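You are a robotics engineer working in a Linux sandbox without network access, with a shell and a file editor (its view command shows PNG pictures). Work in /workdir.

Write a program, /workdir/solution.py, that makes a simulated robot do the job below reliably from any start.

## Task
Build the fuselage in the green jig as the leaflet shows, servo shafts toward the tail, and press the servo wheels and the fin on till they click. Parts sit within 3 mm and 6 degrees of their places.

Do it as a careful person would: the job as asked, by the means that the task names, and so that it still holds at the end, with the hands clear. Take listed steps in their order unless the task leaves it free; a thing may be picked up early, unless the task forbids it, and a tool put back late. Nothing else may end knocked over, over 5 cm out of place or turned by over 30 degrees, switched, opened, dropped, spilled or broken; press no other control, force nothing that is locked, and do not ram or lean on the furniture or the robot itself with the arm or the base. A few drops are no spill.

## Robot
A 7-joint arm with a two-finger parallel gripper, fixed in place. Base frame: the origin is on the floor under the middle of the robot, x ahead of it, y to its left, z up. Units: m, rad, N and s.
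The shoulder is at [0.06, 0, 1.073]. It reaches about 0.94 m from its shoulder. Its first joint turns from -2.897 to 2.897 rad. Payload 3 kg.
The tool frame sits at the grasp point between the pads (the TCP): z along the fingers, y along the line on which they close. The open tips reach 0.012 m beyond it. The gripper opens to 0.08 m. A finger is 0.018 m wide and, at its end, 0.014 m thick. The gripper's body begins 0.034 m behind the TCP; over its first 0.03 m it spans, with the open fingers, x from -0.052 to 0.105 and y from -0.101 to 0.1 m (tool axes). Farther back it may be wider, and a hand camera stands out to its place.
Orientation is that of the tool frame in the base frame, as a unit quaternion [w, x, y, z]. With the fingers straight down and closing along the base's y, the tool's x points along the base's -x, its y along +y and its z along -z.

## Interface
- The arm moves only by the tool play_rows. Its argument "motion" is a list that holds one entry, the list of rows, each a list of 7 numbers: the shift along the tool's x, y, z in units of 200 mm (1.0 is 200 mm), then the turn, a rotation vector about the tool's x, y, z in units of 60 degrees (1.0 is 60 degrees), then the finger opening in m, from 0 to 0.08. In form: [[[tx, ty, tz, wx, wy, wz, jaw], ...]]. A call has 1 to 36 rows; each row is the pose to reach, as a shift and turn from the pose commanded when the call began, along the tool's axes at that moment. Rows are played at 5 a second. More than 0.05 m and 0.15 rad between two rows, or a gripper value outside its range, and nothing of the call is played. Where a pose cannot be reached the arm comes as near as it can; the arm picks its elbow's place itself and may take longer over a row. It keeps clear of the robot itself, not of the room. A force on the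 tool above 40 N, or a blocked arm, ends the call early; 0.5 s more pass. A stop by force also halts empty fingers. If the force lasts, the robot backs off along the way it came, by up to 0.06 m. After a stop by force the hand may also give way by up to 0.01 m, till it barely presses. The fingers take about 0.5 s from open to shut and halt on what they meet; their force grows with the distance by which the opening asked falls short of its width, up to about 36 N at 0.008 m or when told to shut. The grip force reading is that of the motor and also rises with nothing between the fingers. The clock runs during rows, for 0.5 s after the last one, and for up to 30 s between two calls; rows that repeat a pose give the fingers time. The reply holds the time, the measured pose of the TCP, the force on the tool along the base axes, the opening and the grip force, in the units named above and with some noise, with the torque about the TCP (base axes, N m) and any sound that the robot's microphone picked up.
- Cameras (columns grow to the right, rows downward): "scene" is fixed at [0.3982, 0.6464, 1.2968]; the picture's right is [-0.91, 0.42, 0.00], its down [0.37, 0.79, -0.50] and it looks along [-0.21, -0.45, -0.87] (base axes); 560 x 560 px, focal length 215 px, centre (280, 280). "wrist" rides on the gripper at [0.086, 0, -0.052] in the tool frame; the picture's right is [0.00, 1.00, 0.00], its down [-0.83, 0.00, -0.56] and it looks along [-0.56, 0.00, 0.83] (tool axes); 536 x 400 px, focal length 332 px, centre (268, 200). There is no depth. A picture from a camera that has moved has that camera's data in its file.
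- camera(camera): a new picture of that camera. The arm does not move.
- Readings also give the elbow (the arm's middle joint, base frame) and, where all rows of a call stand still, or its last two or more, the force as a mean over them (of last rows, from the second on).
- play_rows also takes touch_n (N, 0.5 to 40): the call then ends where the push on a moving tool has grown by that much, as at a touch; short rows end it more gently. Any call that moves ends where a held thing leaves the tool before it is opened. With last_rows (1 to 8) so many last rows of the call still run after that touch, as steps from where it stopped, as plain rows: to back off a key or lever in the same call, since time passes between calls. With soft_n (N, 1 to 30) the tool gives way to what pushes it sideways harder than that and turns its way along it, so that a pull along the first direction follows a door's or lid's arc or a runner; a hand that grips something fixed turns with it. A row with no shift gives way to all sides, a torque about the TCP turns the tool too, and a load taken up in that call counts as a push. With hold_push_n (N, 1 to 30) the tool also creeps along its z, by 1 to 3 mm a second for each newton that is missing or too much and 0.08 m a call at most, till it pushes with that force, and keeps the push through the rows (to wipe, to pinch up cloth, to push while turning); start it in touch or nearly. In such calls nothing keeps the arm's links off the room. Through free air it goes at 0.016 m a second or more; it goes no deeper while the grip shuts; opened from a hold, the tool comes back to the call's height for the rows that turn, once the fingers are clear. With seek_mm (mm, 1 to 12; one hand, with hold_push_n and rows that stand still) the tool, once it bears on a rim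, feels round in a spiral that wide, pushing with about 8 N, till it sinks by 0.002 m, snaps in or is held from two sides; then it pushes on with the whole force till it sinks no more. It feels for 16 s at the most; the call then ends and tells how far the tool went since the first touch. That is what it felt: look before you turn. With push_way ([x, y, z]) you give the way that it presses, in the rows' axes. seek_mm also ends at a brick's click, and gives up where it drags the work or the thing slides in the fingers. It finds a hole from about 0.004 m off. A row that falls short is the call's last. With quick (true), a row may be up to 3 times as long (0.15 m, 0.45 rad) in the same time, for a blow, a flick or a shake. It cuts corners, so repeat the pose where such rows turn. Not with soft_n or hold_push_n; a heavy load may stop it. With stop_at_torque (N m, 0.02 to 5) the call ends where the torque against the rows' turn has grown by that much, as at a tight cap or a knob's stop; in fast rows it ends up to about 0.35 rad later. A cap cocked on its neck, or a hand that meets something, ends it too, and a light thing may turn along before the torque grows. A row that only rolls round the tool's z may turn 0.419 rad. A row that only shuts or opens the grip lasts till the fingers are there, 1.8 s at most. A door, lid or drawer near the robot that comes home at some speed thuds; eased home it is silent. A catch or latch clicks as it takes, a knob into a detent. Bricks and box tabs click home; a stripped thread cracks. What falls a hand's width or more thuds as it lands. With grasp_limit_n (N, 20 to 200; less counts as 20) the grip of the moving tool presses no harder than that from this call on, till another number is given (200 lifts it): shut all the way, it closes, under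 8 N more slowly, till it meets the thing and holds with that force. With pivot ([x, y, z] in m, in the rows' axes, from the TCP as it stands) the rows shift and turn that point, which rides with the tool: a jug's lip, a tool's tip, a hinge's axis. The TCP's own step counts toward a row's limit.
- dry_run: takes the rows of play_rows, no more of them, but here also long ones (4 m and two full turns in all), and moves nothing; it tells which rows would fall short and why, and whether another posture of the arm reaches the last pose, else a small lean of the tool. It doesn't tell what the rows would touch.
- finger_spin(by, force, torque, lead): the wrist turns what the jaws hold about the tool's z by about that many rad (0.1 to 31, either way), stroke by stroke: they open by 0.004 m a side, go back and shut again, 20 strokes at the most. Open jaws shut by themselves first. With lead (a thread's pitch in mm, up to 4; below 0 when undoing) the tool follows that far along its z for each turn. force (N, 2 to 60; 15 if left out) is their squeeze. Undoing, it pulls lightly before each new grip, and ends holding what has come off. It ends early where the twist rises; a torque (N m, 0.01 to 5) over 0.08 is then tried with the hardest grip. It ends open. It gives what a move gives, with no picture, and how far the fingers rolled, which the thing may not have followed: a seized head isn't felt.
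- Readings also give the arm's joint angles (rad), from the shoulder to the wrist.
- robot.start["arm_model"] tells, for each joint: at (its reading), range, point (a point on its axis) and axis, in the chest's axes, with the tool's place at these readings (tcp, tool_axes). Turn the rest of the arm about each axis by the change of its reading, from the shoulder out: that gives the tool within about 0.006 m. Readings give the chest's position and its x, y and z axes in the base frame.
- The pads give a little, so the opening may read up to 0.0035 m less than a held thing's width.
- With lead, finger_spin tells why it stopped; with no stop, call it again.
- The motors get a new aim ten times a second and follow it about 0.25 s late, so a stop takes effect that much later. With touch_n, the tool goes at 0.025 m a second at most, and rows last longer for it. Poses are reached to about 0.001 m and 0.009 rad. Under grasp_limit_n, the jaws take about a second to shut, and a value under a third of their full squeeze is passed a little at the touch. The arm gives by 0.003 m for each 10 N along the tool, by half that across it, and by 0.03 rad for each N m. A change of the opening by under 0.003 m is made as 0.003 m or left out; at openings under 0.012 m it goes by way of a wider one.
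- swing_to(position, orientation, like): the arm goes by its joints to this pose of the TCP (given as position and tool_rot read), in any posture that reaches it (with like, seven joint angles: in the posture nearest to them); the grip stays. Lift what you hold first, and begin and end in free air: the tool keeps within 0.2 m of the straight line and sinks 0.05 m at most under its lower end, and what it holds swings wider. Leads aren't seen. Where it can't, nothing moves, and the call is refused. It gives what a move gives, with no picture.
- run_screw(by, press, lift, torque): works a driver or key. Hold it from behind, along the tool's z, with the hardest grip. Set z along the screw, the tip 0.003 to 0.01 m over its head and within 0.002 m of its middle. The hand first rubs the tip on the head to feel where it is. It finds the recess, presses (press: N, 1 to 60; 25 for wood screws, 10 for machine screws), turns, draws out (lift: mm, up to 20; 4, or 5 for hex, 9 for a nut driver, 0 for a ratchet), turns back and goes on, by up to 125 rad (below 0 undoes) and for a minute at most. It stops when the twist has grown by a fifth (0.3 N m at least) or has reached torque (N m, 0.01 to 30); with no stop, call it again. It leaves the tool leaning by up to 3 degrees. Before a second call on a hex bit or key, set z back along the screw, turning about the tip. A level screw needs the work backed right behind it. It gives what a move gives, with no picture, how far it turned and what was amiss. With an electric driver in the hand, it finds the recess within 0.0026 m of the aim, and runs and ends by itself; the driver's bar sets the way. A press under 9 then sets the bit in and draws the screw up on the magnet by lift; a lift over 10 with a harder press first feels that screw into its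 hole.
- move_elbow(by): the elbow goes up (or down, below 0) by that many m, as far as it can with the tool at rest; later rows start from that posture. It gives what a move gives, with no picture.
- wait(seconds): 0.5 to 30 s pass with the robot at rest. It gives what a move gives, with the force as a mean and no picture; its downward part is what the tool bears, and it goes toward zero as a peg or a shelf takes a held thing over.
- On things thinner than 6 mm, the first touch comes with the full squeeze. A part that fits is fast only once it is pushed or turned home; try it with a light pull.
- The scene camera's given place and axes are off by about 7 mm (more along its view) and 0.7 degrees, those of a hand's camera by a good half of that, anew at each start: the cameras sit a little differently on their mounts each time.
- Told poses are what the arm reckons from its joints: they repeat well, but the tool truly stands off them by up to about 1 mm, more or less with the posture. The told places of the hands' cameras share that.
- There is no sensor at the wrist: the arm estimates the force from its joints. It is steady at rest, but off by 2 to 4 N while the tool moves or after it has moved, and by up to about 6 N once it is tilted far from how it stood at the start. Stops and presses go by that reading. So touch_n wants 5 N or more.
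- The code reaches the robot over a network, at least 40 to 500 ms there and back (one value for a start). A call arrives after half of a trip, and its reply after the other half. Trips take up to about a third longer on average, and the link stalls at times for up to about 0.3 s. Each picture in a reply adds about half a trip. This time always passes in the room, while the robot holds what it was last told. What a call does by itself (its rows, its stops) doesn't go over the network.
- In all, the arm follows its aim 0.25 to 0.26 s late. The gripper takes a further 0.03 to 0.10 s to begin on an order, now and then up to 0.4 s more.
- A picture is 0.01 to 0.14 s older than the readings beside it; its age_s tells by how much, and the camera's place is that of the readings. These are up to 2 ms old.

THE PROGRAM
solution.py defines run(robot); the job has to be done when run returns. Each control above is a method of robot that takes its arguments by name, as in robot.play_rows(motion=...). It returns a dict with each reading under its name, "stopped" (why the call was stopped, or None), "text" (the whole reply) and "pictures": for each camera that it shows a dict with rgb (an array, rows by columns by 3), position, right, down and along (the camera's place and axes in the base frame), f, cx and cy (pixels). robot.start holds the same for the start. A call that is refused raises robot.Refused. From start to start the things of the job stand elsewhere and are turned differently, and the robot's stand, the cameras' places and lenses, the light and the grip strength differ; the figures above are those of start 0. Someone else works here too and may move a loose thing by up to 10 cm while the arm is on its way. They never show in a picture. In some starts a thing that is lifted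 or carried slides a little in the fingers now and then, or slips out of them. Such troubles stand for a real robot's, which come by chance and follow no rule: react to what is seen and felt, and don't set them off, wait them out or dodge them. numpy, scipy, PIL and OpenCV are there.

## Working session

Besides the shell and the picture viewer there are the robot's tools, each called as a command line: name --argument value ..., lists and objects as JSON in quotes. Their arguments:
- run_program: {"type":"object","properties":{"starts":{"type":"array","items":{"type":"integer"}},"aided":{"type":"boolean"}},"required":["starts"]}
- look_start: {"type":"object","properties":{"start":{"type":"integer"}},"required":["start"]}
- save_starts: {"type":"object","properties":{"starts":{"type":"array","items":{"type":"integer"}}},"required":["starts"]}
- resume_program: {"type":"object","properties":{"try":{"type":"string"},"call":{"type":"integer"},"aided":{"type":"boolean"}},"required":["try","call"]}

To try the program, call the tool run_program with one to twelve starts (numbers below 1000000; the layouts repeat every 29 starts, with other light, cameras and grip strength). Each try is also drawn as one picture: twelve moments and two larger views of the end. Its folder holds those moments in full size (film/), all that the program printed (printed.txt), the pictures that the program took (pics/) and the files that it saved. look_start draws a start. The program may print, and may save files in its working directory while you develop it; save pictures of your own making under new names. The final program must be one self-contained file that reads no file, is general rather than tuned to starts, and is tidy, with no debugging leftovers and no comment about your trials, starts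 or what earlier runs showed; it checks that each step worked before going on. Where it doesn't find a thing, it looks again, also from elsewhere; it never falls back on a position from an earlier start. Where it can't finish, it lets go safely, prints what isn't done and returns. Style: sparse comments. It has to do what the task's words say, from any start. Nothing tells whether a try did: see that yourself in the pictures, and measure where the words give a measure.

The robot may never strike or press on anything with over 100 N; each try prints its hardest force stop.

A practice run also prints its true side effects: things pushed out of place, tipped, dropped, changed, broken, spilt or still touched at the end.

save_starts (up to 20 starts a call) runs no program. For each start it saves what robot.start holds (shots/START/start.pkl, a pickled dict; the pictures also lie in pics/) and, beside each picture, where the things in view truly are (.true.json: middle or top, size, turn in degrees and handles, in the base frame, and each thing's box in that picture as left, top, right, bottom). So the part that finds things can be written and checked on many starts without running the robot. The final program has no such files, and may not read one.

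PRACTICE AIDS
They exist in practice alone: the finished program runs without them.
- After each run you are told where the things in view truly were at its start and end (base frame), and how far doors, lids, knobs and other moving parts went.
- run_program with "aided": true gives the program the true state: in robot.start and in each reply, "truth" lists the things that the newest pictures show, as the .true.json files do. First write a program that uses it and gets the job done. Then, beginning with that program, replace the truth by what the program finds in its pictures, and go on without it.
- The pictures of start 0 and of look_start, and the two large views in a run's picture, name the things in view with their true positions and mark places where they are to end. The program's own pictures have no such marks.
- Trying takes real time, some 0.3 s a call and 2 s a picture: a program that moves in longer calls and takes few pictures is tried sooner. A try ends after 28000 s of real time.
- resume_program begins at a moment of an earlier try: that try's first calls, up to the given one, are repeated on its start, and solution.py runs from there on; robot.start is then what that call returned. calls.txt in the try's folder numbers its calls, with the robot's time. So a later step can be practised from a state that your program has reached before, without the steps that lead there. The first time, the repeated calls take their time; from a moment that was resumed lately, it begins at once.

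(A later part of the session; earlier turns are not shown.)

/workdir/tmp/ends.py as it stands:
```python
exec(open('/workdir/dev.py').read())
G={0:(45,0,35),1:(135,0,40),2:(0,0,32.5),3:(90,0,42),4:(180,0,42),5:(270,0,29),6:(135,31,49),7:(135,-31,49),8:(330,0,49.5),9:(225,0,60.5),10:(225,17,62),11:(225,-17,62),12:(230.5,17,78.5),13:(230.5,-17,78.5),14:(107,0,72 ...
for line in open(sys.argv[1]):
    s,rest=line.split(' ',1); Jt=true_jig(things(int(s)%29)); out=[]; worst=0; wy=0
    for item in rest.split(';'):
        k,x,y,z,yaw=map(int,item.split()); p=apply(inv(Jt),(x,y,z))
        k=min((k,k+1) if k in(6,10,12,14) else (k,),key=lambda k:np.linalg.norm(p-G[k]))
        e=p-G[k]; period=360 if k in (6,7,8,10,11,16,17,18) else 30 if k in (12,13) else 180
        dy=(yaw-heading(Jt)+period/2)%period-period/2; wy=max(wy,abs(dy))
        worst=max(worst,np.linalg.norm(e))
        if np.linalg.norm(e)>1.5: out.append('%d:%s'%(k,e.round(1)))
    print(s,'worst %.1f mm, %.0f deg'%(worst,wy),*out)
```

run_program --starts '[319,322,325,326,327,328,330,333,334,338,339,340]'

```text
start 319: the program ran to its end; ended at 2020 s after 1164 calls; force stops 0; side effects: none; picture: runs/049_start319/film.png
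truly, at the start (base frame, m): forked former middle [0.221, 0.783, 0.781], turned 45.0 degrees; firewall middle [0.3, 0.704, 0.772], turned 45.0 degrees; low former middle [0.379, 0.625, 0.768], turned 45.0 degrees; window former middle [0.459, 0.545, 0.781], turned 45.0 degrees; nose hatch middle [0.719, 0.49, 0.754], turned 98.0 degrees; wing dowel middle [0.362, 0.323, 0.759], turned 45.0 degrees; wing dowel middle [0.391, 0.351, 0.759], turned 45.0 degrees; fuselage side middle [0.1, 0.475, 0.779], turned -45.0 degrees; fuselage side middle [0.132, 0.507, 0.779], turned -45.0 degrees; tail boom middle [0.15, 0.644, 0.77], turned -52.0 degrees; tailplane middle [0.317, 0.277, 0.754], turned 45.0 degrees; micro servo middle [0.595, 0.43, 0.756], turned -158.0 degrees; micro servo middle [0.467, 0.083, 0.756], turned -54.0 degrees; small battery middle [0.393, 0.163, 0.751], turned 133.0 degrees; receiver middle [0.506, 0.473, 0.761], turned -62.0 degrees; servo plate middle [0.575, 0.316, 0.753], turned 58.0 degrees
truly, at the end (base frame, m): forked former middle [0.284, 0.571, 0.782], turned 135.0 degrees; firewall middle [0.157, 0.698, 0.773], turned -45.0 degrees; low former middle [0.348, 0.507, 0.769], turned -45.0 degrees; window former middle [0.221, 0.634, 0.782], turned 135.0 degrees; nose hatch middle [0.186, 0.67, 0.809], turned -45.0 degrees; wing dowel middle [0.272, 0.583, 0.812], turned -45.0 degrees; wing dowel middle [0.232, 0.622, 0.812], turned 135.0 degrees; fuselage side middle [0.23, 0.581, 0.789], turned -45.0 degrees; fuselage side middle [0.274, 0.625, 0.789], turned -45.0 degrees; tail boom middle [0.39, 0.465, 0.79], turned -45.0 degrees; tailplane middle [0.486, 0.369, 0.793], turned -45.0 degrees; micro servo middle [0.328, 0.551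, 0.802], turned -45.0 degrees; micro servo middle [0.303, 0.528, 0.802], turned -45.0 degrees; small battery middle [0.189, 0.666, 0.775], turned 135.0 degrees; receiver middle [0.253, 0.603, 0.78], turned -45.0 degrees; servo plate middle [0.316, 0.539, 0.8], turned 135.0 degrees
truly, parts that move: vice jaw slides from 0 (shut) to 80 (open) mm: 0 at the start, 0 to 0 on the way, 0 at the end
The fuselage is built.

start 322: the program ran to its end; ended at 2322 s after 1218 calls; force stops 0; side effects: none; picture: runs/049_start322/film.png
truly, at the start (base frame, m): forked former middle [0.221, 0.712, 0.781], turned 45.0 degrees; firewall middle [0.301, 0.633, 0.772], turned 45.0 degrees; low former middle [0.38, 0.554, 0.768], turned 45.0 degrees; window former middle [0.459, 0.474, 0.781], turned 45.0 degrees; nose hatch middle [0.575, 0.433, 0.754], turned -59.0 degrees; wing dowel middle [0.362, 0.252, 0.759], turned 45.0 degrees; wing dowel middle [0.391, 0.28, 0.759], turned 45.0 degrees; fuselage side middle [0.1, 0.404, 0.779], turned -45.0 degrees; fuselage side middle [0.141, 0.438, 0.779], turned -40.0 degrees; tail boom middle [0.254, 0.48, 0.771], turned -36.0 degrees; tailplane middle [0.319, 0.18, 0.754], turned 41.0 degrees; micro servo middle [0.478, -0.018, 0.756], turned 57.0 degrees; micro servo middle [0.523, 0.232, 0.76], turned 2.0 degrees; small battery middle [0.442, 0.025, 0.756], turned 131.0 degrees; receiver middle [0.538, 0.34, 0.761], turned 41.0 degrees; servo plate middle [0.612, 0.19, 0.753], turned -64.0 degrees
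truly, at the end (base frame, m): forked former middle [0.285, 0.5, 0.782], turned -45.0 degrees; firewall middle [0.157, 0.627, 0.773], turned 135.0 degrees; low former middle [0.348, 0.436, 0.769], turned 135.0 degrees; window former middle [0.221, 0.564, 0.782], turned 135.0 degrees; nose hatch middle [0.186, 0.599, 0.809], turned -45.0 degrees; wing dowel middle [0.273, 0.512, 0.812], turned 135.0 degrees; wing dowel middle [0.232, 0.551, 0.812], turned -45.0 degrees; fuselage side middle [0.231, 0.51, 0.789], turned -45.0 degrees; fuselage side middle [0.275, 0.554, 0.789], turned -45.0 degrees; tail boom middle [0.39, 0.395, 0.79], turned -45.0 degrees; tailplane middle [0.485, 0.299, 0.793], turned -45.0 degrees; micro servo middle [0.303, 0.456, 0.802], turned -45.0 degrees; micro servo middle [0.327, 0.48, 0.802], turned -45.0 degrees; small battery middle [0.19, 0.596, 0.775], turned -45.0 degrees; receiver middle [0.254, 0.532, 0.78], turned -45.0 degrees; servo plate middle [0.316, 0.468, 0.8], turned -45.0 degrees
Setback: the battery slipped out of the fingers
Setback: the side does not go in
The fuselage is built.

start 325: the program ran to its end; ended at 2327 s after 1401 calls; force stops 0; side effects: none; picture: runs/049_start325/film.png
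truly, at the start (base frame, m): forked former middle [0.221, 0.712, 0.781], turned 45.0 degrees; firewall middle [0.3, 0.633, 0.772], turned 45.0 degrees; low former middle [0.379, 0.554, 0.768], turned 45.0 degrees; window former middle [0.459, 0.475, 0.781], turned 45.0 degrees; nose hatch middle [0.755, 0.368, 0.754], turned 179.0 degrees; wing dowel middle [0.362, 0.252, 0.759], turned 45.0 degrees; wing dowel middle [0.391, 0.281, 0.759], turned 45.0 degrees; fuselage side middle [0.1, 0.405, 0.779], turned -45.0 degrees; fuselage side middle [0.132, 0.436, 0.779], turned -45.0 degrees; tail boom middle [0.17, 0.477, 0.772], turned -45.0 degrees; tailplane middle [0.293, 0.197, 0.754], turned 45.0 degrees; micro servo middle [0.472, 0.403, 0.756], turned -136.0 degrees; micro servo middle [0.629, 0.202, 0.76], turned 141.0 degrees; small battery middle [0.394, 0.069, 0.756], turned -62.0 degrees; receiver middle [0.522, 0.035, 0.763], turned -81.0 degrees; servo plate middle [0.525, 0.214, 0.745], turned -40.0 degrees
truly, at the end (base frame, m): forked former middle [0.285, 0.5, 0.782], turned -45.0 degrees; firewall middle [0.157, 0.628, 0.773], turned 135.0 degrees; low former middle [0.348, 0.437, 0.769], turned -45.0 degrees; window former middle [0.221, 0.564, 0.782], turned 135.0 degrees; nose hatch middle [0.185, 0.599, 0.809], turned -45.0 degrees; wing dowel middle [0.274, 0.514, 0.812], turned 135.0 degrees; wing dowel middle [0.232, 0.552, 0.812], turned -45.0 degrees; fuselage side middle [0.231, 0.511, 0.789], turned -45.0 degrees; fuselage side middle [0.275, 0.555, 0.789], turned -45.0 degrees; tail boom middle [0.391, 0.394, 0.79], turned -45.0 degrees; tailplane middle [0.486, 0.299, 0.793], turned -45.0 degrees; micro servo middle [0.304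, 0.457, 0.802], turned -45.0 degrees; micro servo middle [0.328, 0.481, 0.802], turned -45.0 degrees; small battery middle [0.19, 0.596, 0.775], turned 135.0 degrees; receiver middle [0.253, 0.532, 0.78], turned 135.0 degrees; servo plate middle [0.316, 0.469, 0.8], turned -45.0 degrees
Setback: the forked former cannot be lined up
Setback: the forked former cannot be lined up
Setback: the forked former met something on its way
Setback: the servo plate slipped out of the fingers
Setback: the hatch met something on its way
Setback: the hatch met something on its way
Setback: the hatch met something on its way
The fuselage is built.

start 326: the program ran to its end; ended at 2385 s after 1152 calls; force stops 1, the hardest at 40 N; side effects: none; picture: runs/049_start326/film.png
truly, at the start (base frame, m): forked former middle [0.292, 0.641, 0.781], turned 45.0 degrees; firewall middle [0.371, 0.562, 0.772], turned 45.0 degrees; low former middle [0.45, 0.483, 0.768], turned 45.0 degrees; window former middle [0.53, 0.404, 0.781], turned 45.0 degrees; nose hatch middle [0.624, 0.341, 0.754], turned -45.0 degrees; wing dowel middle [0.433, 0.181, 0.759], turned 45.0 degrees; wing dowel middle [0.461, 0.21, 0.759], turned 45.0 degrees; fuselage side middle [0.171, 0.334, 0.779], turned -45.0 degrees; fuselage side middle [0.203, 0.366, 0.779], turned -45.0 degrees; tail boom middle [0.225, 0.502, 0.77], turned -60.0 degrees; tailplane middle [0.388, 0.106, 0.754], turned 43.0 degrees; micro servo middle [0.502, 0.137, 0.756], turned -129.0 degrees; micro servo middle [0.469, -0.012, 0.756], turned -103.0 degrees; small battery middle [0.653, 0.06, 0.76], turned -159.0 degrees; receiver middle [0.819, 0.383, 0.761], turned -40.0 degrees; servo plate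 middle [0.569, 0.221, 0.757], turned 129.0 degrees
truly, at the end (base frame, m): forked former middle [0.355, 0.429, 0.782], turned 135.0 degrees; firewall middle [0.228, 0.556, 0.773], turned 135.0 degrees; low former middle [0.419, 0.366, 0.769], turned 135.0 degrees; window former middle [0.292, 0.493, 0.782], turned -45.0 degrees; nose hatch middle [0.257, 0.529, 0.809], turned -45.0 degrees; wing dowel middle [0.344, 0.442, 0.812], turned 135.0 degrees; wing dowel middle [0.303, 0.481, 0.812], turned -45.0 degrees; fuselage side middle [0.302, 0.439, 0.789], turned -45.0 degrees; fuselage side middle [0.345, 0.483, 0.789], turned -45.0 degrees; tail boom middle [0.461, 0.324, 0.79], turned -45.0 degrees; tailplane middle [0.556, 0.228, 0.793], turned -45.0 degrees; micro servo middle [0.399, 0.409, 0.802], turned -45.0 degrees; micro servo middle [0.375, 0.385, 0.802], turned -45.0 degrees; receiver middle [0.324, 0.461, 0.78], turned 135.0 degrees; servo plate middle [0.387, 0.397, 0.8], turned 135.0 degrees; servo wheel middle [0.403, 0.405, 0.819], turned -66.0 degrees
The fuselage is built.

start 327: the program ran to its end; ended at 2462 s after 1186 calls; force stops 0; side effects: none; picture: runs/049_start327/film.png
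truly, at the start (base frame, m): forked former middle [0.292, 0.783, 0.781], turned 45.0 degrees; firewall middle [0.371, 0.704, 0.772], turned 45.0 degrees; low former middle [0.45, 0.624, 0.768], turned 45.0 degrees; window former middle [0.53, 0.545, 0.781], turned 45.0 degrees; nose hatch middle [0.639, 0.462, 0.754], turned -59.0 degrees; wing dowel middle [0.433, 0.323, 0.759], turned 45.0 degrees; wing dowel middle [0.461, 0.351, 0.759], turned 45.0 degrees; fuselage side middle [0.171, 0.475, 0.779], turned -45.0 degrees; fuselage side middle [0.203, 0.507, 0.779], turned -45.0 degrees; tail boom middle [0.24, 0.547, 0.772], turned -45.0 degrees; tailplane middle [0.393, 0.261, 0.754], turned 43.0 degrees; micro servo middle [0.639, 0.34, 0.76], turned 167.0 degrees; micro servo middle [0.595, 0.096, 0.746], turned 63.0 degrees; small battery middle [0.779, 0.504, 0.756], turned 31.0 degrees; receiver middle [0.631, 0.224, 0.765], turned 42.0 degrees; servo plate middle [0.585, 0.284, 0.745], turned 88.0 degrees
truly, at the end (base frame, m): forked former middle [0.355, 0.572, 0.782], turned 135.0 degrees; firewall middle [0.228, 0.699, 0.773], turned 135.0 degrees; low former middle [0.419, 0.507, 0.769], turned -45.0 degrees; window former middle [0.291, 0.635, 0.782], turned 135.0 degrees; nose hatch middle [0.257, 0.67, 0.809], turned -45.0 degrees; wing dowel middle [0.343, 0.583, 0.812], turned -45.0 degrees; wing dowel middle [0.305, 0.624, 0.812], turned 135.0 degrees; fuselage side middle [0.345, 0.625, 0.789], turned -45.0 degrees; fuselage side middle [0.302, 0.581, 0.789], turned -45.0 degrees; tail boom middle [0.461, 0.465, 0.79], turned -45.0 degrees; tailplane middle [0.556, 0.37, 0.793], turned -45.0 degrees; micro servo middle [0.4, 0.552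, 0.802], turned -45.0 degrees; micro servo middle [0.376, 0.528, 0.802], turned -45.0 degrees; small battery middle [0.26, 0.667, 0.775], turned -45.0 degrees; receiver middle [0.324, 0.603, 0.78], turned -45.0 degrees; servo plate middle [0.388, 0.54, 0.8], turned 135.0 degrees
Setback: the battery slipped out of the fingers
The fuselage is built.

start 328: the program ran to its end; ended at 1688 s after 1038 calls; force stops 0; side effects: none; picture: runs/049_start328/film.png
truly, at the start (base frame, m): forked former middle [0.61, 0.397, 0.781], turned 0.0 degrees; firewall middle [0.61, 0.285, 0.772], turned 0.0 degrees; low former middle [0.61, 0.173, 0.768], turned 0.0 degrees; window former middle [0.61, 0.061, 0.781], turned 0.0 degrees; nose hatch middle [0.728, -0.183, 0.754], turned 147.0 degrees; wing dowel middle [0.385, -0.028, 0.759], turned 0.0 degrees; wing dowel middle [0.425, -0.028, 0.759], turned 0.0 degrees; fuselage side middle [0.279, 0.238, 0.773], turned -86.0 degrees; fuselage side middle [0.329, 0.297, 0.777], turned -86.0 degrees; tail boom middle [0.663, 0.342, 0.754], turned -99.0 degrees; tailplane middle [0.32, -0.028, 0.754], turned 0.0 degrees; micro servo middle [0.293, -0.218, 0.756], turned -172.0 degrees; micro servo middle [0.281, -0.26, 0.756], turned 34.0 degrees; small battery middle [0.44, -0.143, 0.759], turned 110.0 degrees; receiver middle [0.491, -0.22, 0.765], turned 65.0 degrees; servo plate middle [0.304, -0.095, 0.757], turned 144.0 degrees
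truly, at the end (base frame, m): forked former middle [0.505, 0.202, 0.782], turned -90.0 degrees; firewall middle [0.505, 0.382, 0.773], turned 90.0 degrees; low former middle [0.505, 0.112, 0.769], turned -90.0 degrees; window former middle [0.505, 0.292, 0.782], turned 90.0 degrees; nose hatch middle [0.506, 0.342, 0.809], turned -90.0 degrees; wing dowel middle [0.507, 0.219, 0.812], turned 90.0 degrees; wing dowel middle [0.504, 0.275, 0.812], turned -90.0 degrees; fuselage side middle [0.474, 0.247, 0.789], turned -90.0 degrees; fuselage side middle [0.537, 0.247, 0.789], turned -90.0 degrees; tail boom middle [0.505, 0.052, 0.79], turned -90.0 degrees; tailplane middle [0.504, -0.083, 0.793], turned -90.0 degrees; micro servo middle [0.522, 0.158, 0.802], turned -90.0 degrees; micro servo middle [0.488, 0.157, 0.802], turned -90.0 degrees; small battery middle [0.506, 0.337, 0.775], turned 90.0 degrees; receiver middle [0.505, 0.248, 0.78], turned 90.0 degrees; servo plate middle [0.505, 0.157, 0.801], turned -90.0 degrees
The fuselage is built.

start 330: the program ran to its end; ended at 2175 s after 1172 calls; force stops 0; side effects: none; picture: runs/049_start330/film.png
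truly, at the start (base frame, m): forked former middle [0.221, 0.783, 0.781], turned 45.0 degrees; firewall middle [0.3, 0.704, 0.772], turned 45.0 degrees; low former middle [0.379, 0.625, 0.768], turned 45.0 degrees; window former middle [0.459, 0.545, 0.781], turned 45.0 degrees; nose hatch middle [0.714, 0.574, 0.754], turned 4.0 degrees; wing dowel middle [0.362, 0.323, 0.759], turned 45.0 degrees; wing dowel middle [0.391, 0.351, 0.759], turned 45.0 degrees; fuselage side middle [0.1, 0.475, 0.779], turned -45.0 degrees; fuselage side middle [0.132, 0.507, 0.779], turned -45.0 degrees; tail boom middle [0.171, 0.624, 0.77], turned 127.0 degrees; tailplane middle [0.296, 0.28, 0.754], turned 41.0 degrees; micro servo middle [0.536, 0.583, 0.756], turned 173.0 degrees; micro servo middle [0.437, 0.119, 0.756], turned -88.0 degrees; small battery middle [0.497, 0.308, 0.756], turned -142.0 degrees; receiver middle [0.421, 0.256, 0.748], turned 80.0 degrees; servo plate middle [0.627, 0.287, 0.755], turned -80.0 degrees
truly, at the end (base frame, m): forked former middle [0.285, 0.571, 0.782], turned 135.0 degrees; firewall middle [0.157, 0.698, 0.773], turned 135.0 degrees; low former middle [0.348, 0.507, 0.769], turned 135.0 degrees; window former middle [0.221, 0.635, 0.782], turned 135.0 degrees; nose hatch middle [0.186, 0.67, 0.809], turned -45.0 degrees; wing dowel middle [0.273, 0.584, 0.812], turned -45.0 degrees; wing dowel middle [0.232, 0.622, 0.812], turned 135.0 degrees; fuselage side middle [0.275, 0.625, 0.789], turned -45.0 degrees; fuselage side middle [0.231, 0.581, 0.789], turned -45.0 degrees; tail boom middle [0.39, 0.465, 0.79], turned -45.0 degrees; tailplane middle [0.486, 0.369, 0.793], turned -45.0 degrees; micro servo middle [0.304,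 0.527, 0.802], turned -45.0 degrees; micro servo middle [0.327, 0.551, 0.802], turned -45.0 degrees; small battery middle [0.19, 0.667, 0.775], turned -45.0 degrees; receiver middle [0.253, 0.603, 0.78], turned 135.0 degrees; servo plate middle [0.316, 0.539, 0.801], turned -45.0 degrees
truly, parts that move: vice jaw slides from 0 (shut) to 80 (open) mm: 0 at the start, 0 to 0 on the way, 0 at the end; vice handle turns from 0 (shut) to 7200 (open) degrees: 0 at the start, 0 to 0 on the way, 0 at the end
The fuselage is built.

start 333: the program ran to its end; ended at 1963 s after 1209 calls; force stops 0; side effects: none; picture: runs/049_start333/film.png
truly, at the start (base frame, m): forked former middle [0.327, 0.677, 0.781], turned 45.0 degrees; firewall middle [0.407, 0.598, 0.772], turned 45.0 degrees; low former middle [0.486, 0.518, 0.768], turned 45.0 degrees; window former middle [0.565, 0.439, 0.781], turned 45.0 degrees; nose hatch middle [0.689, 0.336, 0.754], turned -61.0 degrees; wing dowel middle [0.468, 0.217, 0.759], turned 45.0 degrees; wing dowel middle [0.497, 0.245, 0.759], turned 45.0 degrees; fuselage side middle [0.22, 0.319, 0.773], turned -41.0 degrees; fuselage side middle [0.261, 0.416, 0.777], turned -40.0 degrees; tail boom middle [0.349, 0.466, 0.773], turned 133.0 degrees; tailplane middle [0.422, 0.15, 0.754], turned 49.0 degrees; micro servo middle [0.678, 0.239, 0.76], turned 77.0 degrees; micro servo middle [0.502, 0.045, 0.756], turned 58.0 degrees; small battery middle [0.66, 0.129, 0.76], turned 144.0 degrees; receiver middle [0.548, 0.149, 0.761], turned -124.0 degrees; servo plate middle [0.856, 0.263, 0.744], turned 102.0 degrees
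truly, at the end (base frame, m): forked former middle [0.391, 0.464, 0.782], turned 135.0 degrees; firewall middle [0.264, 0.592, 0.773], turned -45.0 degrees; low former middle [0.455, 0.401, 0.769], turned 135.0 degrees; window former middle [0.327, 0.528, 0.782], turned 135.0 degrees; nose hatch middle [0.292, 0.564, 0.809], turned -45.0 degrees; wing dowel middle [0.38, 0.477, 0.812], turned 135.0 degrees; wing dowel middle [0.339, 0.516, 0.812], turned -45.0 degrees; fuselage side middle [0.381, 0.518, 0.789], turned -45.0 degrees; fuselage side middle [0.338, 0.474, 0.789], turned -45.0 degrees; tail boom middle [0.497, 0.359, 0.79], turned -45.0 degrees; tailplane middle [0.592, 0.263, 0.793], turned -45.0 degrees; micro servo middle [0.41, 0.42, 0.802], turned -45.0 degrees; micro servo middle [0.435, 0.444, 0.802], turned -45.0 degrees; receiver middle [0.359, 0.497, 0.78], turned -45.0 degrees; servo plate middle [0.423, 0.432, 0.801], turned -45.0 degrees; servo wheel middle [0.414, 0.416, 0.819], turned -111.0 degrees
The fuselage is built.

start 334: the program ran to its end; ended at 1233 s after 521 calls; force stops 0; side effects: none; picture: runs/049_start334/film.png
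truly, at the start (base frame, m): forked former middle [0.292, 0.641, 0.781], turned 45.0 degrees; firewall middle [0.371, 0.562, 0.772], turned 45.0 degrees; low former middle [0.45, 0.483, 0.768], turned 45.0 degrees; window former middle [0.53, 0.404, 0.781], turned 45.0 degrees; nose hatch middle [0.699, 0.365, 0.754], turned -131.0 degrees; wing dowel middle [0.433, 0.181, 0.759], turned 45.0 degrees; wing dowel middle [0.461, 0.21, 0.759], turned 45.0 degrees; fuselage side middle [0.119, 0.414, 0.777], turned -47.0 degrees; fuselage side middle [0.246, 0.356, 0.777], turned -44.0 degrees; tail boom middle [0.173, 0.517, 0.754], turned 136.0 degrees; tailplane middle [0.395, 0.125, 0.754], turned 41.0 degrees; micro servo middle [0.493, 0.124, 0.756], turned 39.0 degrees; micro servo middle [0.67, 0.036, 0.756], turned -160.0 degrees; small battery middle [0.707, 0.131, 0.76], turned -147.0 degrees; receiver middle [0.609, 0.323, 0.761], turned 24.0 degrees; servo plate middle [0.855, 0.318, 0.741], turned 163.0 degrees
truly, at the end (base frame, m): forked former middle [0.356, 0.429, 0.782], turned 135.0 degrees; firewall middle [0.229, 0.557, 0.773], turned -45.0 degrees; low former middle [0.419, 0.366, 0.769], turned 135.0 degrees; window former middle [0.292, 0.493, 0.782], turned -45.0 degrees; nose hatch middle [0.699, 0.365, 0.754], turned -131.0 degrees; wing dowel middle [0.433, 0.181, 0.759], turned 45.0 degrees; wing dowel middle [0.461, 0.21, 0.759], turned 45.0 degrees; fuselage side middle [0.346, 0.483, 0.789], turned -45.0 degrees; fuselage side middle [0.302, 0.439, 0.789], turned -45.0 degrees; tail boom middle [0.462, 0.323, 0.79], turned -45.0 degrees; tailplane middle [0.395, 0.125, 0.754], turned 41.0 degrees; micro servo middle [0.493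, 0.124, 0.756], turned 39.0 degrees; micro servo middle [0.67, 0.036, 0.756], turned -160.0 degrees; servo plate middle [0.906, 0.378, 0.741], turned 163.0 degrees; servo wheel middle [0.634, 0.075, 0.748], turned -36.0 degrees; servo wheel middle [0.57, 0.086, 0.748], turned -55.0 degrees
Setback: the servo plate has moved
Setback: the servo plate cannot be gripped
Setback: the servo plate cannot be gripped
Setback: the servo plate cannot be gripped
Setback: the servo plate cannot be gripped
Setback: the servo plate cannot be gripped
Setback: the servo plate cannot be gripped
Setback: the servo plate cannot be gripped
Setback: the servo plate cannot be gripped
Setback: the servo plate cannot be gripped
Not done: servo plate, servo, servo, servo wheel, servo wheel, dowel, dowel, hatch, tailplane, fin

start 338: the program ran to its end; ended at 2281 s after 1185 calls; force stops 0; side effects: none; picture: runs/049_start338/film.png
truly, at the start (base frame, m): forked former middle [0.151, 0.783, 0.781], turned 45.0 degrees; firewall middle [0.23, 0.704, 0.772], turned 45.0 degrees; low former middle [0.309, 0.624, 0.768], turned 45.0 degrees; window former middle [0.388, 0.545, 0.781], turned 45.0 degrees; nose hatch middle [0.628, 0.59, 0.754], turned 119.0 degrees; wing dowel middle [0.292, 0.323, 0.759], turned 45.0 degrees; wing dowel middle [0.32, 0.351, 0.759], turned 45.0 degrees; fuselage side middle [0.002, 0.452, 0.773], turned -44.0 degrees; fuselage side middle [0.024, 0.517, 0.777], turned -49.0 degrees; tail boom middle [0.099, 0.547, 0.772], turned -45.0 degrees; tailplane middle [0.256, 0.272, 0.754], turned 48.0 degrees; micro servo middle [0.587, 0.262, 0.76], turned -13.0 degrees; small battery middle [0.421, 0.297, 0.756], turned 40.0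 degrees; receiver middle [0.545, 0.436, 0.748], turned -173.0 degrees; servo plate middle [0.27, 0.256, 0.757], turned 123.0 degrees; servo wheel middle [0.456, 0.245, 0.748], turned -40.0 degrees
truly, at the end (base frame, m): forked former middle [0.214, 0.57, 0.782], turned -45.0 degrees; firewall middle [0.087, 0.698, 0.773], turned -45.0 degrees; low former middle [0.278, 0.507, 0.769], turned -45.0 degrees; window former middle [0.151, 0.634, 0.782], turned -45.0 degrees; nose hatch middle [0.116, 0.669, 0.809], turned -45.0 degrees; wing dowel middle [0.203, 0.583, 0.812], turned -45.0 degrees; wing dowel middle [0.163, 0.622, 0.812], turned -45.0 degrees; fuselage side middle [0.16, 0.58, 0.789], turned -45.0 degrees; fuselage side middle [0.204, 0.624, 0.789], turned -45.0 degrees; tail boom middle [0.321, 0.464, 0.79], turned -45.0 degrees; tailplane middle [0.416, 0.368, 0.793], turned -45.0 degrees; micro servo middle [0.258, 0.55, 0.802], turned -45.0 degrees; micro servo middle [0.233, 0.526, 0.802], turned -45.0 degrees; small battery middle [0.119, 0.666, 0.775], turned 135.0 degrees; receiver middle [0.183, 0.602, 0.78], turned -45.0 degrees; servo plate middle [0.246, 0.538, 0.8], turned 135.0 degrees
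truly, parts that move: vice jaw slides from 0 (shut) to 80 (open) mm: 0 at the start, 0 to 0 on the way, 0 at the end; vice handle turns from 0 (shut) to 7200 (open) degrees: 0 at the start, 0 to 0 on the way, 0 at the end
Setback: the hatch met something on its way
Setback: the hatch slipped out of the fingers
The fuselage is built.

start 339: the program ran to its end; ended at 1735 s after 1077 calls; force stops 0; side effects: none; picture: runs/049_start339/film.png
truly, at the start (base frame, m): forked former middle [0.186, 0.747, 0.781], turned 45.0 degrees; firewall middle [0.265, 0.668, 0.772], turned 45.0 degrees; low former middle [0.344, 0.589, 0.768], turned 45.0 degrees; window former middle [0.423, 0.51, 0.781], turned 45.0 degrees; nose hatch middle [0.596, 0.445, 0.754], turned -155.0 degrees; wing dowel middle [0.327, 0.288, 0.759], turned 45.0 degrees; wing dowel middle [0.355, 0.316, 0.759], turned 45.0 degrees; fuselage side middle [0.074, 0.441, 0.779], turned -40.0 degrees; fuselage side middle [0.097, 0.472, 0.779], turned -45.0 degrees; tail boom middle [0.256, 0.563, 0.773], turned -52.0 degrees; tailplane middle [0.281, 0.242, 0.754], turned 45.0 degrees; micro servo middle [0.562, 0.337, 0.76], turned 133.0 degrees; micro servo middle [0.568, 0.267, 0.76], turned 68.0 degrees; small battery middle [0.502, 0.233, 0.76], turned -39.0 degrees; receiver middle [0.387, 0.086, 0.761], turned 17.0 degrees; servo plate middle [0.317, 0.165, 0.752], turned 15.0 degrees
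truly, at the end (base frame, m): forked former middle [0.248, 0.536, 0.782], turned -45.0 degrees; firewall middle [0.122, 0.663, 0.773], turned 135.0 degrees; low former middle [0.313, 0.472, 0.769], turned -45.0 degrees; window former middle [0.185, 0.6, 0.782], turned 135.0 degrees; nose hatch middle [0.15, 0.635, 0.809], turned -45.0 degrees; wing dowel middle [0.238, 0.549, 0.812], turned -45.0 degrees; wing dowel middle [0.197, 0.587, 0.812], turned -45.0 degrees; fuselage side middle [0.195, 0.546, 0.789], turned -45.0 degrees; fuselage side middle [0.239, 0.59, 0.789], turned -45.0 degrees; tail boom middle [0.355, 0.429, 0.79], turned -45.0 degrees; tailplane middle [0.451, 0.334, 0.793], turned -45.0 degrees; micro servo middle [0.292, 0.516, 0.802], turned -45.0 degrees; micro servo middle [0.268, 0.491, 0.802], turned -45.0 degrees; small battery middle [0.154, 0.631, 0.775], turned -45.0 degrees; receiver middle [0.218, 0.568, 0.78], turned 135.0 degrees; servo plate middle [0.28, 0.504, 0.8], turned 135.0 degrees
truly, parts that move: vice jaw slides from 0 (shut) to 80 (open) mm: 0 at the start, 0 to 0 on the way, 0 at the end; vice handle turns from 0 (shut) to 7200 (open) degrees: 0 at the start, 0 to 0 on the way, 0 at the end
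The fuselage is built.

start 340: the program ran to its end; ended at 1993 s after 1111 calls; force stops 0; side effects: none; picture: runs/049_start340/film.png
truly, at the start (base frame, m): forked former middle [0.61, 0.297, 0.781], turned 0.0 degrees; firewall middle [0.61, 0.185, 0.772], turned 0.0 degrees; low former middle [0.61, 0.073, 0.768], turned 0.0 degrees; window former middle [0.61, -0.039, 0.781], turned 0.0 degrees; nose hatch middle [0.819, -0.258, 0.754], turned 149.0 degrees; wing dowel middle [0.385, -0.128, 0.759], turned 0.0 degrees; wing dowel middle [0.425, -0.128, 0.759], turned 0.0 degrees; fuselage side middle [0.277, 0.136, 0.773], turned -87.0 degrees; fuselage side middle [0.383, 0.125, 0.777], turned -89.0 degrees; tail boom middle [0.544, 0.033, 0.77], turned -89.0 degrees; tailplane middle [0.321, -0.141, 0.754], turned 0.0 degrees; micro servo middle [0.426, -0.019, 0.756], turned -98.0 degrees; micro servo middle [0.629, -0.38, 0.76], turned 162.0 degrees; small battery middle [0.619, -0.202, 0.756], turned 83.0 degrees; receiver middle [0.485, -0.238, 0.761], turned -3.0 degrees; servo plate middle [0.509, -0.323, 0.755], turned 9.0 degrees
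truly, at the end (base frame, m): forked former middle [0.505, 0.102, 0.782], turned -90.0 degrees; firewall middle [0.505, 0.282, 0.773], turned 90.0 degrees; low former middle [0.505, 0.012, 0.769], turned 90.0 degrees; window former middle [0.505, 0.192, 0.782], turned -90.0 degrees; nose hatch middle [0.505, 0.243, 0.809], turned -90.0 degrees; wing dowel middle [0.506, 0.119, 0.812], turned 90.0 degrees; wing dowel middle [0.505, 0.175, 0.812], turned -90.0 degrees; fuselage side middle [0.536, 0.147, 0.789], turned -90.0 degrees; fuselage side middle [0.474, 0.147, 0.789], turned -90.0 degrees; tail boom middle [0.505, -0.048, 0.79], turned -90.0 degrees; tailplane middle [0.505, -0.183, 0.793], turned -90.0 degrees; micro servo middle [0.521, 0.057, 0.802], turned -90.0 degrees; micro servo middle [0.487, 0.057, 0.802], turned -90.0 degrees; small battery middle [0.505, 0.237, 0.775], turned 90.0 degrees; receiver middle [0.505, 0.147, 0.78], turned 90.0 degrees; servo plate middle [0.504, 0.057, 0.8], turned -90.0 degrees
The fuselage is built.
```

```bash
cd /workdir
cat > tmp/e049.txt <<'EOF'
319 4 284 571 782 135;2 157 698 773 -45;5 348 507 769 -45;3 221 634 782 135;16 186 670 809 -45;14 272 583 812 -45;14 232 622 812 135;6 230 581 789 -45;6 274 625 789 -45;8 390 465 790 -45;17 486 369 793 -45;10 328 551 802 -45;10 303 528 802 -45;0 189 666 775 135;1 253 603 780 -45;9 316 539 800 135
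322 4 285 500 782 -45;2 157 627 773 135;5 348 436 769 135;3 221 564 782 135;16 186 599 809 -45;14 273 512 812 135;14 232 551 812 -45;6 231 510 789 -45;6 275 554 789 -45;8 390 395 790 -45;17 485 299 793 -45;10 303 456 802 -45;10 327 480 802 -45;0 190 596 775 -45;1 254 532 780 -45;9 316 468 800 -45
325 4 285 500 782 -45;2 157 628 773 135;5 348 437 769 -45;3 221 564 782 135;16 185 599 809 -45;14 274 514 812 135;14 232 552 812 -45;6 231 511 789 -45;6 275 555 789 -45;8 391 394 790 -45;17 486 299 793 -45;10 304 457 802 -45;10 328 481 802 -45;0 190 596 775 135;1 253 532 780 135;9 316 469 800 -45
326 4 355 429 782 135;2 228 556 773 135;5 419 366 769 135;3 292 493 782 -45;16 257 529 809 -45;14 344 442 812 135;14 303 481 812 -45;6 302 439 789 -45;6 345 483 789 -45;8 461 324 790 -45;17 556 228 793 -45;10 399 409 802 -45;10 375 385 802 -45;1 324 461 780 135;9 387 397 800 135;12 403 405 819 -45
327 4 355 572 782 135;2 228 699 773 135;5 419 507 769 -45;3 291 635 782 135;16 257 670 809 -45;14 343 583 812 -45;14 305 624 812 135;6 345 625 789 -45;6 302 581 789 -45;8 461 465 790 -45;17 556 370 793 -45;10 400 552 802 -45;10 376 528 802 -45;0 260 667 775 -45;1 324 603 780 -45;9 388 540 800 135
328 4 505 202 782 -90;2 505 382 773 90;5 505 112 769 -90;3 505 292 782 90;16 506 342 809 -90;14 507 219 812 90;14 504 275 812 -90;6 474 247 789 -90;6 537 247 789 -90;8 505 52 790 -90;17 504 -83 793 -90;10 522 158 802 -90;10 488 157 802 -90;0 506 337 775 90;1 505 248 780 90;9 505 157 801 -90
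330 4 285 571 782 135;2 157 698 773 135;5 348 507 769 135;3 221 635 782 135;16 186 670 809 -45;14 273 584 812 -45;14 232 622 812 135;6 275 625 789 -45;6 231 581 789 -45;8 390 465 790 -45;17 486 369 793 -45;10 304 527 802 -45;10 327 551 802 -45;0 190 667 775 -45;1 253 603 780 135;9 316 539 801 -45
333 4 391 464 782 135;2 264 592 773 -45;5 455 401 769 135;3 327 528 782 135;16 292 564 809 -45;14 380 477 812 135;14 339 516 812 -45;6 381 518 789 -45;6 338 474 789 -45;8 497 359 790 -45;17 592 263 793 -45;10 410 420 802 -45;10 435 444 802 -45;1 359 497 780 -45;9 423 432 801 -45;12 414 416 819 -45
338 4 214 570 782 -45;2 87 698 773 -45;5 278 507 769 -45;3 151 634 782 -45;16 116 669 809 -45;14 203 583 812 -45;14 163 622 812 -45;6 160 580 789 -45;6 204 624 789 -45;8 321 464 790 -45;17 416 368 793 -45;10 258 550 802 -45;10 233 526 802 -45;0 119 666 775 135;1 183 602 780 -45;9 246 538 800 135
339 4 248 536 782 -45;2 122 663 773 135;5 313 472 769 -45;3 185 600 782 135;16 150 635 809 -45;14 238 549 812 -45;14 197 587 812 -45;6 195 546 789 -45;6 239 590 789 -45;8 355 429 790 -45;17 451 334 793 -45;10 292 516 802 -45;10 268 491 802 -45;0 154 631 775 -45;1 218 568 780 135;9 280 504 800 135
340 4 505 102 782 -90;2 505 282 773 90;5 505 12 769 90;3 505 192 782 -90;16 505 243 809 -90;14 506 119 812 90;14 505 175 812 -90;6 536 147 789 -90;6 474 147 789 -90;8 505 -48 790 -90;17 504 -183 793 -90;10 521 57 802 -90;10 487 57 802 -90;0 505 237 775 90;1 505 147 780 90;9 504 57 800 -90
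EOF
export OMP_NUM_THREADS=1 PYTHONWARNINGS=ignore; python3 tmp/ends.py tmp/e049.txt; cat tmp/endpics.py
```

```text
319 worst 1.7 mm, 0 deg 11:[-1.6 -0.3  0. ]
322 worst 1.9 mm, 0 deg 14:[-0.7 -1.4  0. ] 8:[-1.6 -0.   0.5] 17:[-1.6 -0.7  0. ] 11:[-1.3 -1.4  0. ] 10:[-1.3 -1.4  0. ]
325 worst 2.3 mm, 0 deg 15:[-0.8  2.1  0. ] 14:[-1.4 -0.7  0. ]
326 worst 1.2 mm, 0 deg
327 worst 2.0 mm, 0 deg 14:[-0.5  1.9  0. ]
328 worst 2.0 mm, 0 deg 15:[-0.  2.  0.]
330 worst 1.9 mm, 0 deg 14:[-0.8 -1.2  0. ] 10:[-1.5 -1.3  0. ]
333 worst 1.4 mm, 0 deg
338 worst 1.7 mm, 0 deg 16:[ 1.6 -0.  -0.5]
339 worst 1.9 mm, 0 deg 4:[-1.7 -0.5  0. ] 3:[-1.5  0.2  0. ] 15:[-1.   1.6  0. ] 10:[-1.5 -0.6  0. ] 9:[-1.5 -0.5 -0.5]
340 worst 1.1 mm, 0 deg
import sys,glob,os,cv2,numpy as np
run,idx=sys.argv[1],int(sys.argv[2])
tiles=[]
for d in sorted(glob.glob('runs/%s_*'%run)):
    p=sorted(glob.glob(d+'/pics/*_wrist.png'),key=lambda f:int(os.path.basename(f).split('_')[0]))
    im=cv2.imread(p[idx]); im=cv2.resize(im,(402,300),interpolation=cv2.INTER_AREA) if len(sys.argv)<4 else im[30:330,67:469]
    im=np.ascontiguousarray(im); cv2.putText(im,d[-3:],(4,18),0,0.6,(0,255,255),2); tiles.append(im)
while len(tiles)%4: tiles.append(tiles[0]*0)
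cv2.imwrite(sys.argv[3] if len(sys.argv)>3 else 'tmp/a.png',np.vstack([np.hstack(tiles[i:i+4]) for i in range(0,len(tiles),4)]))
```

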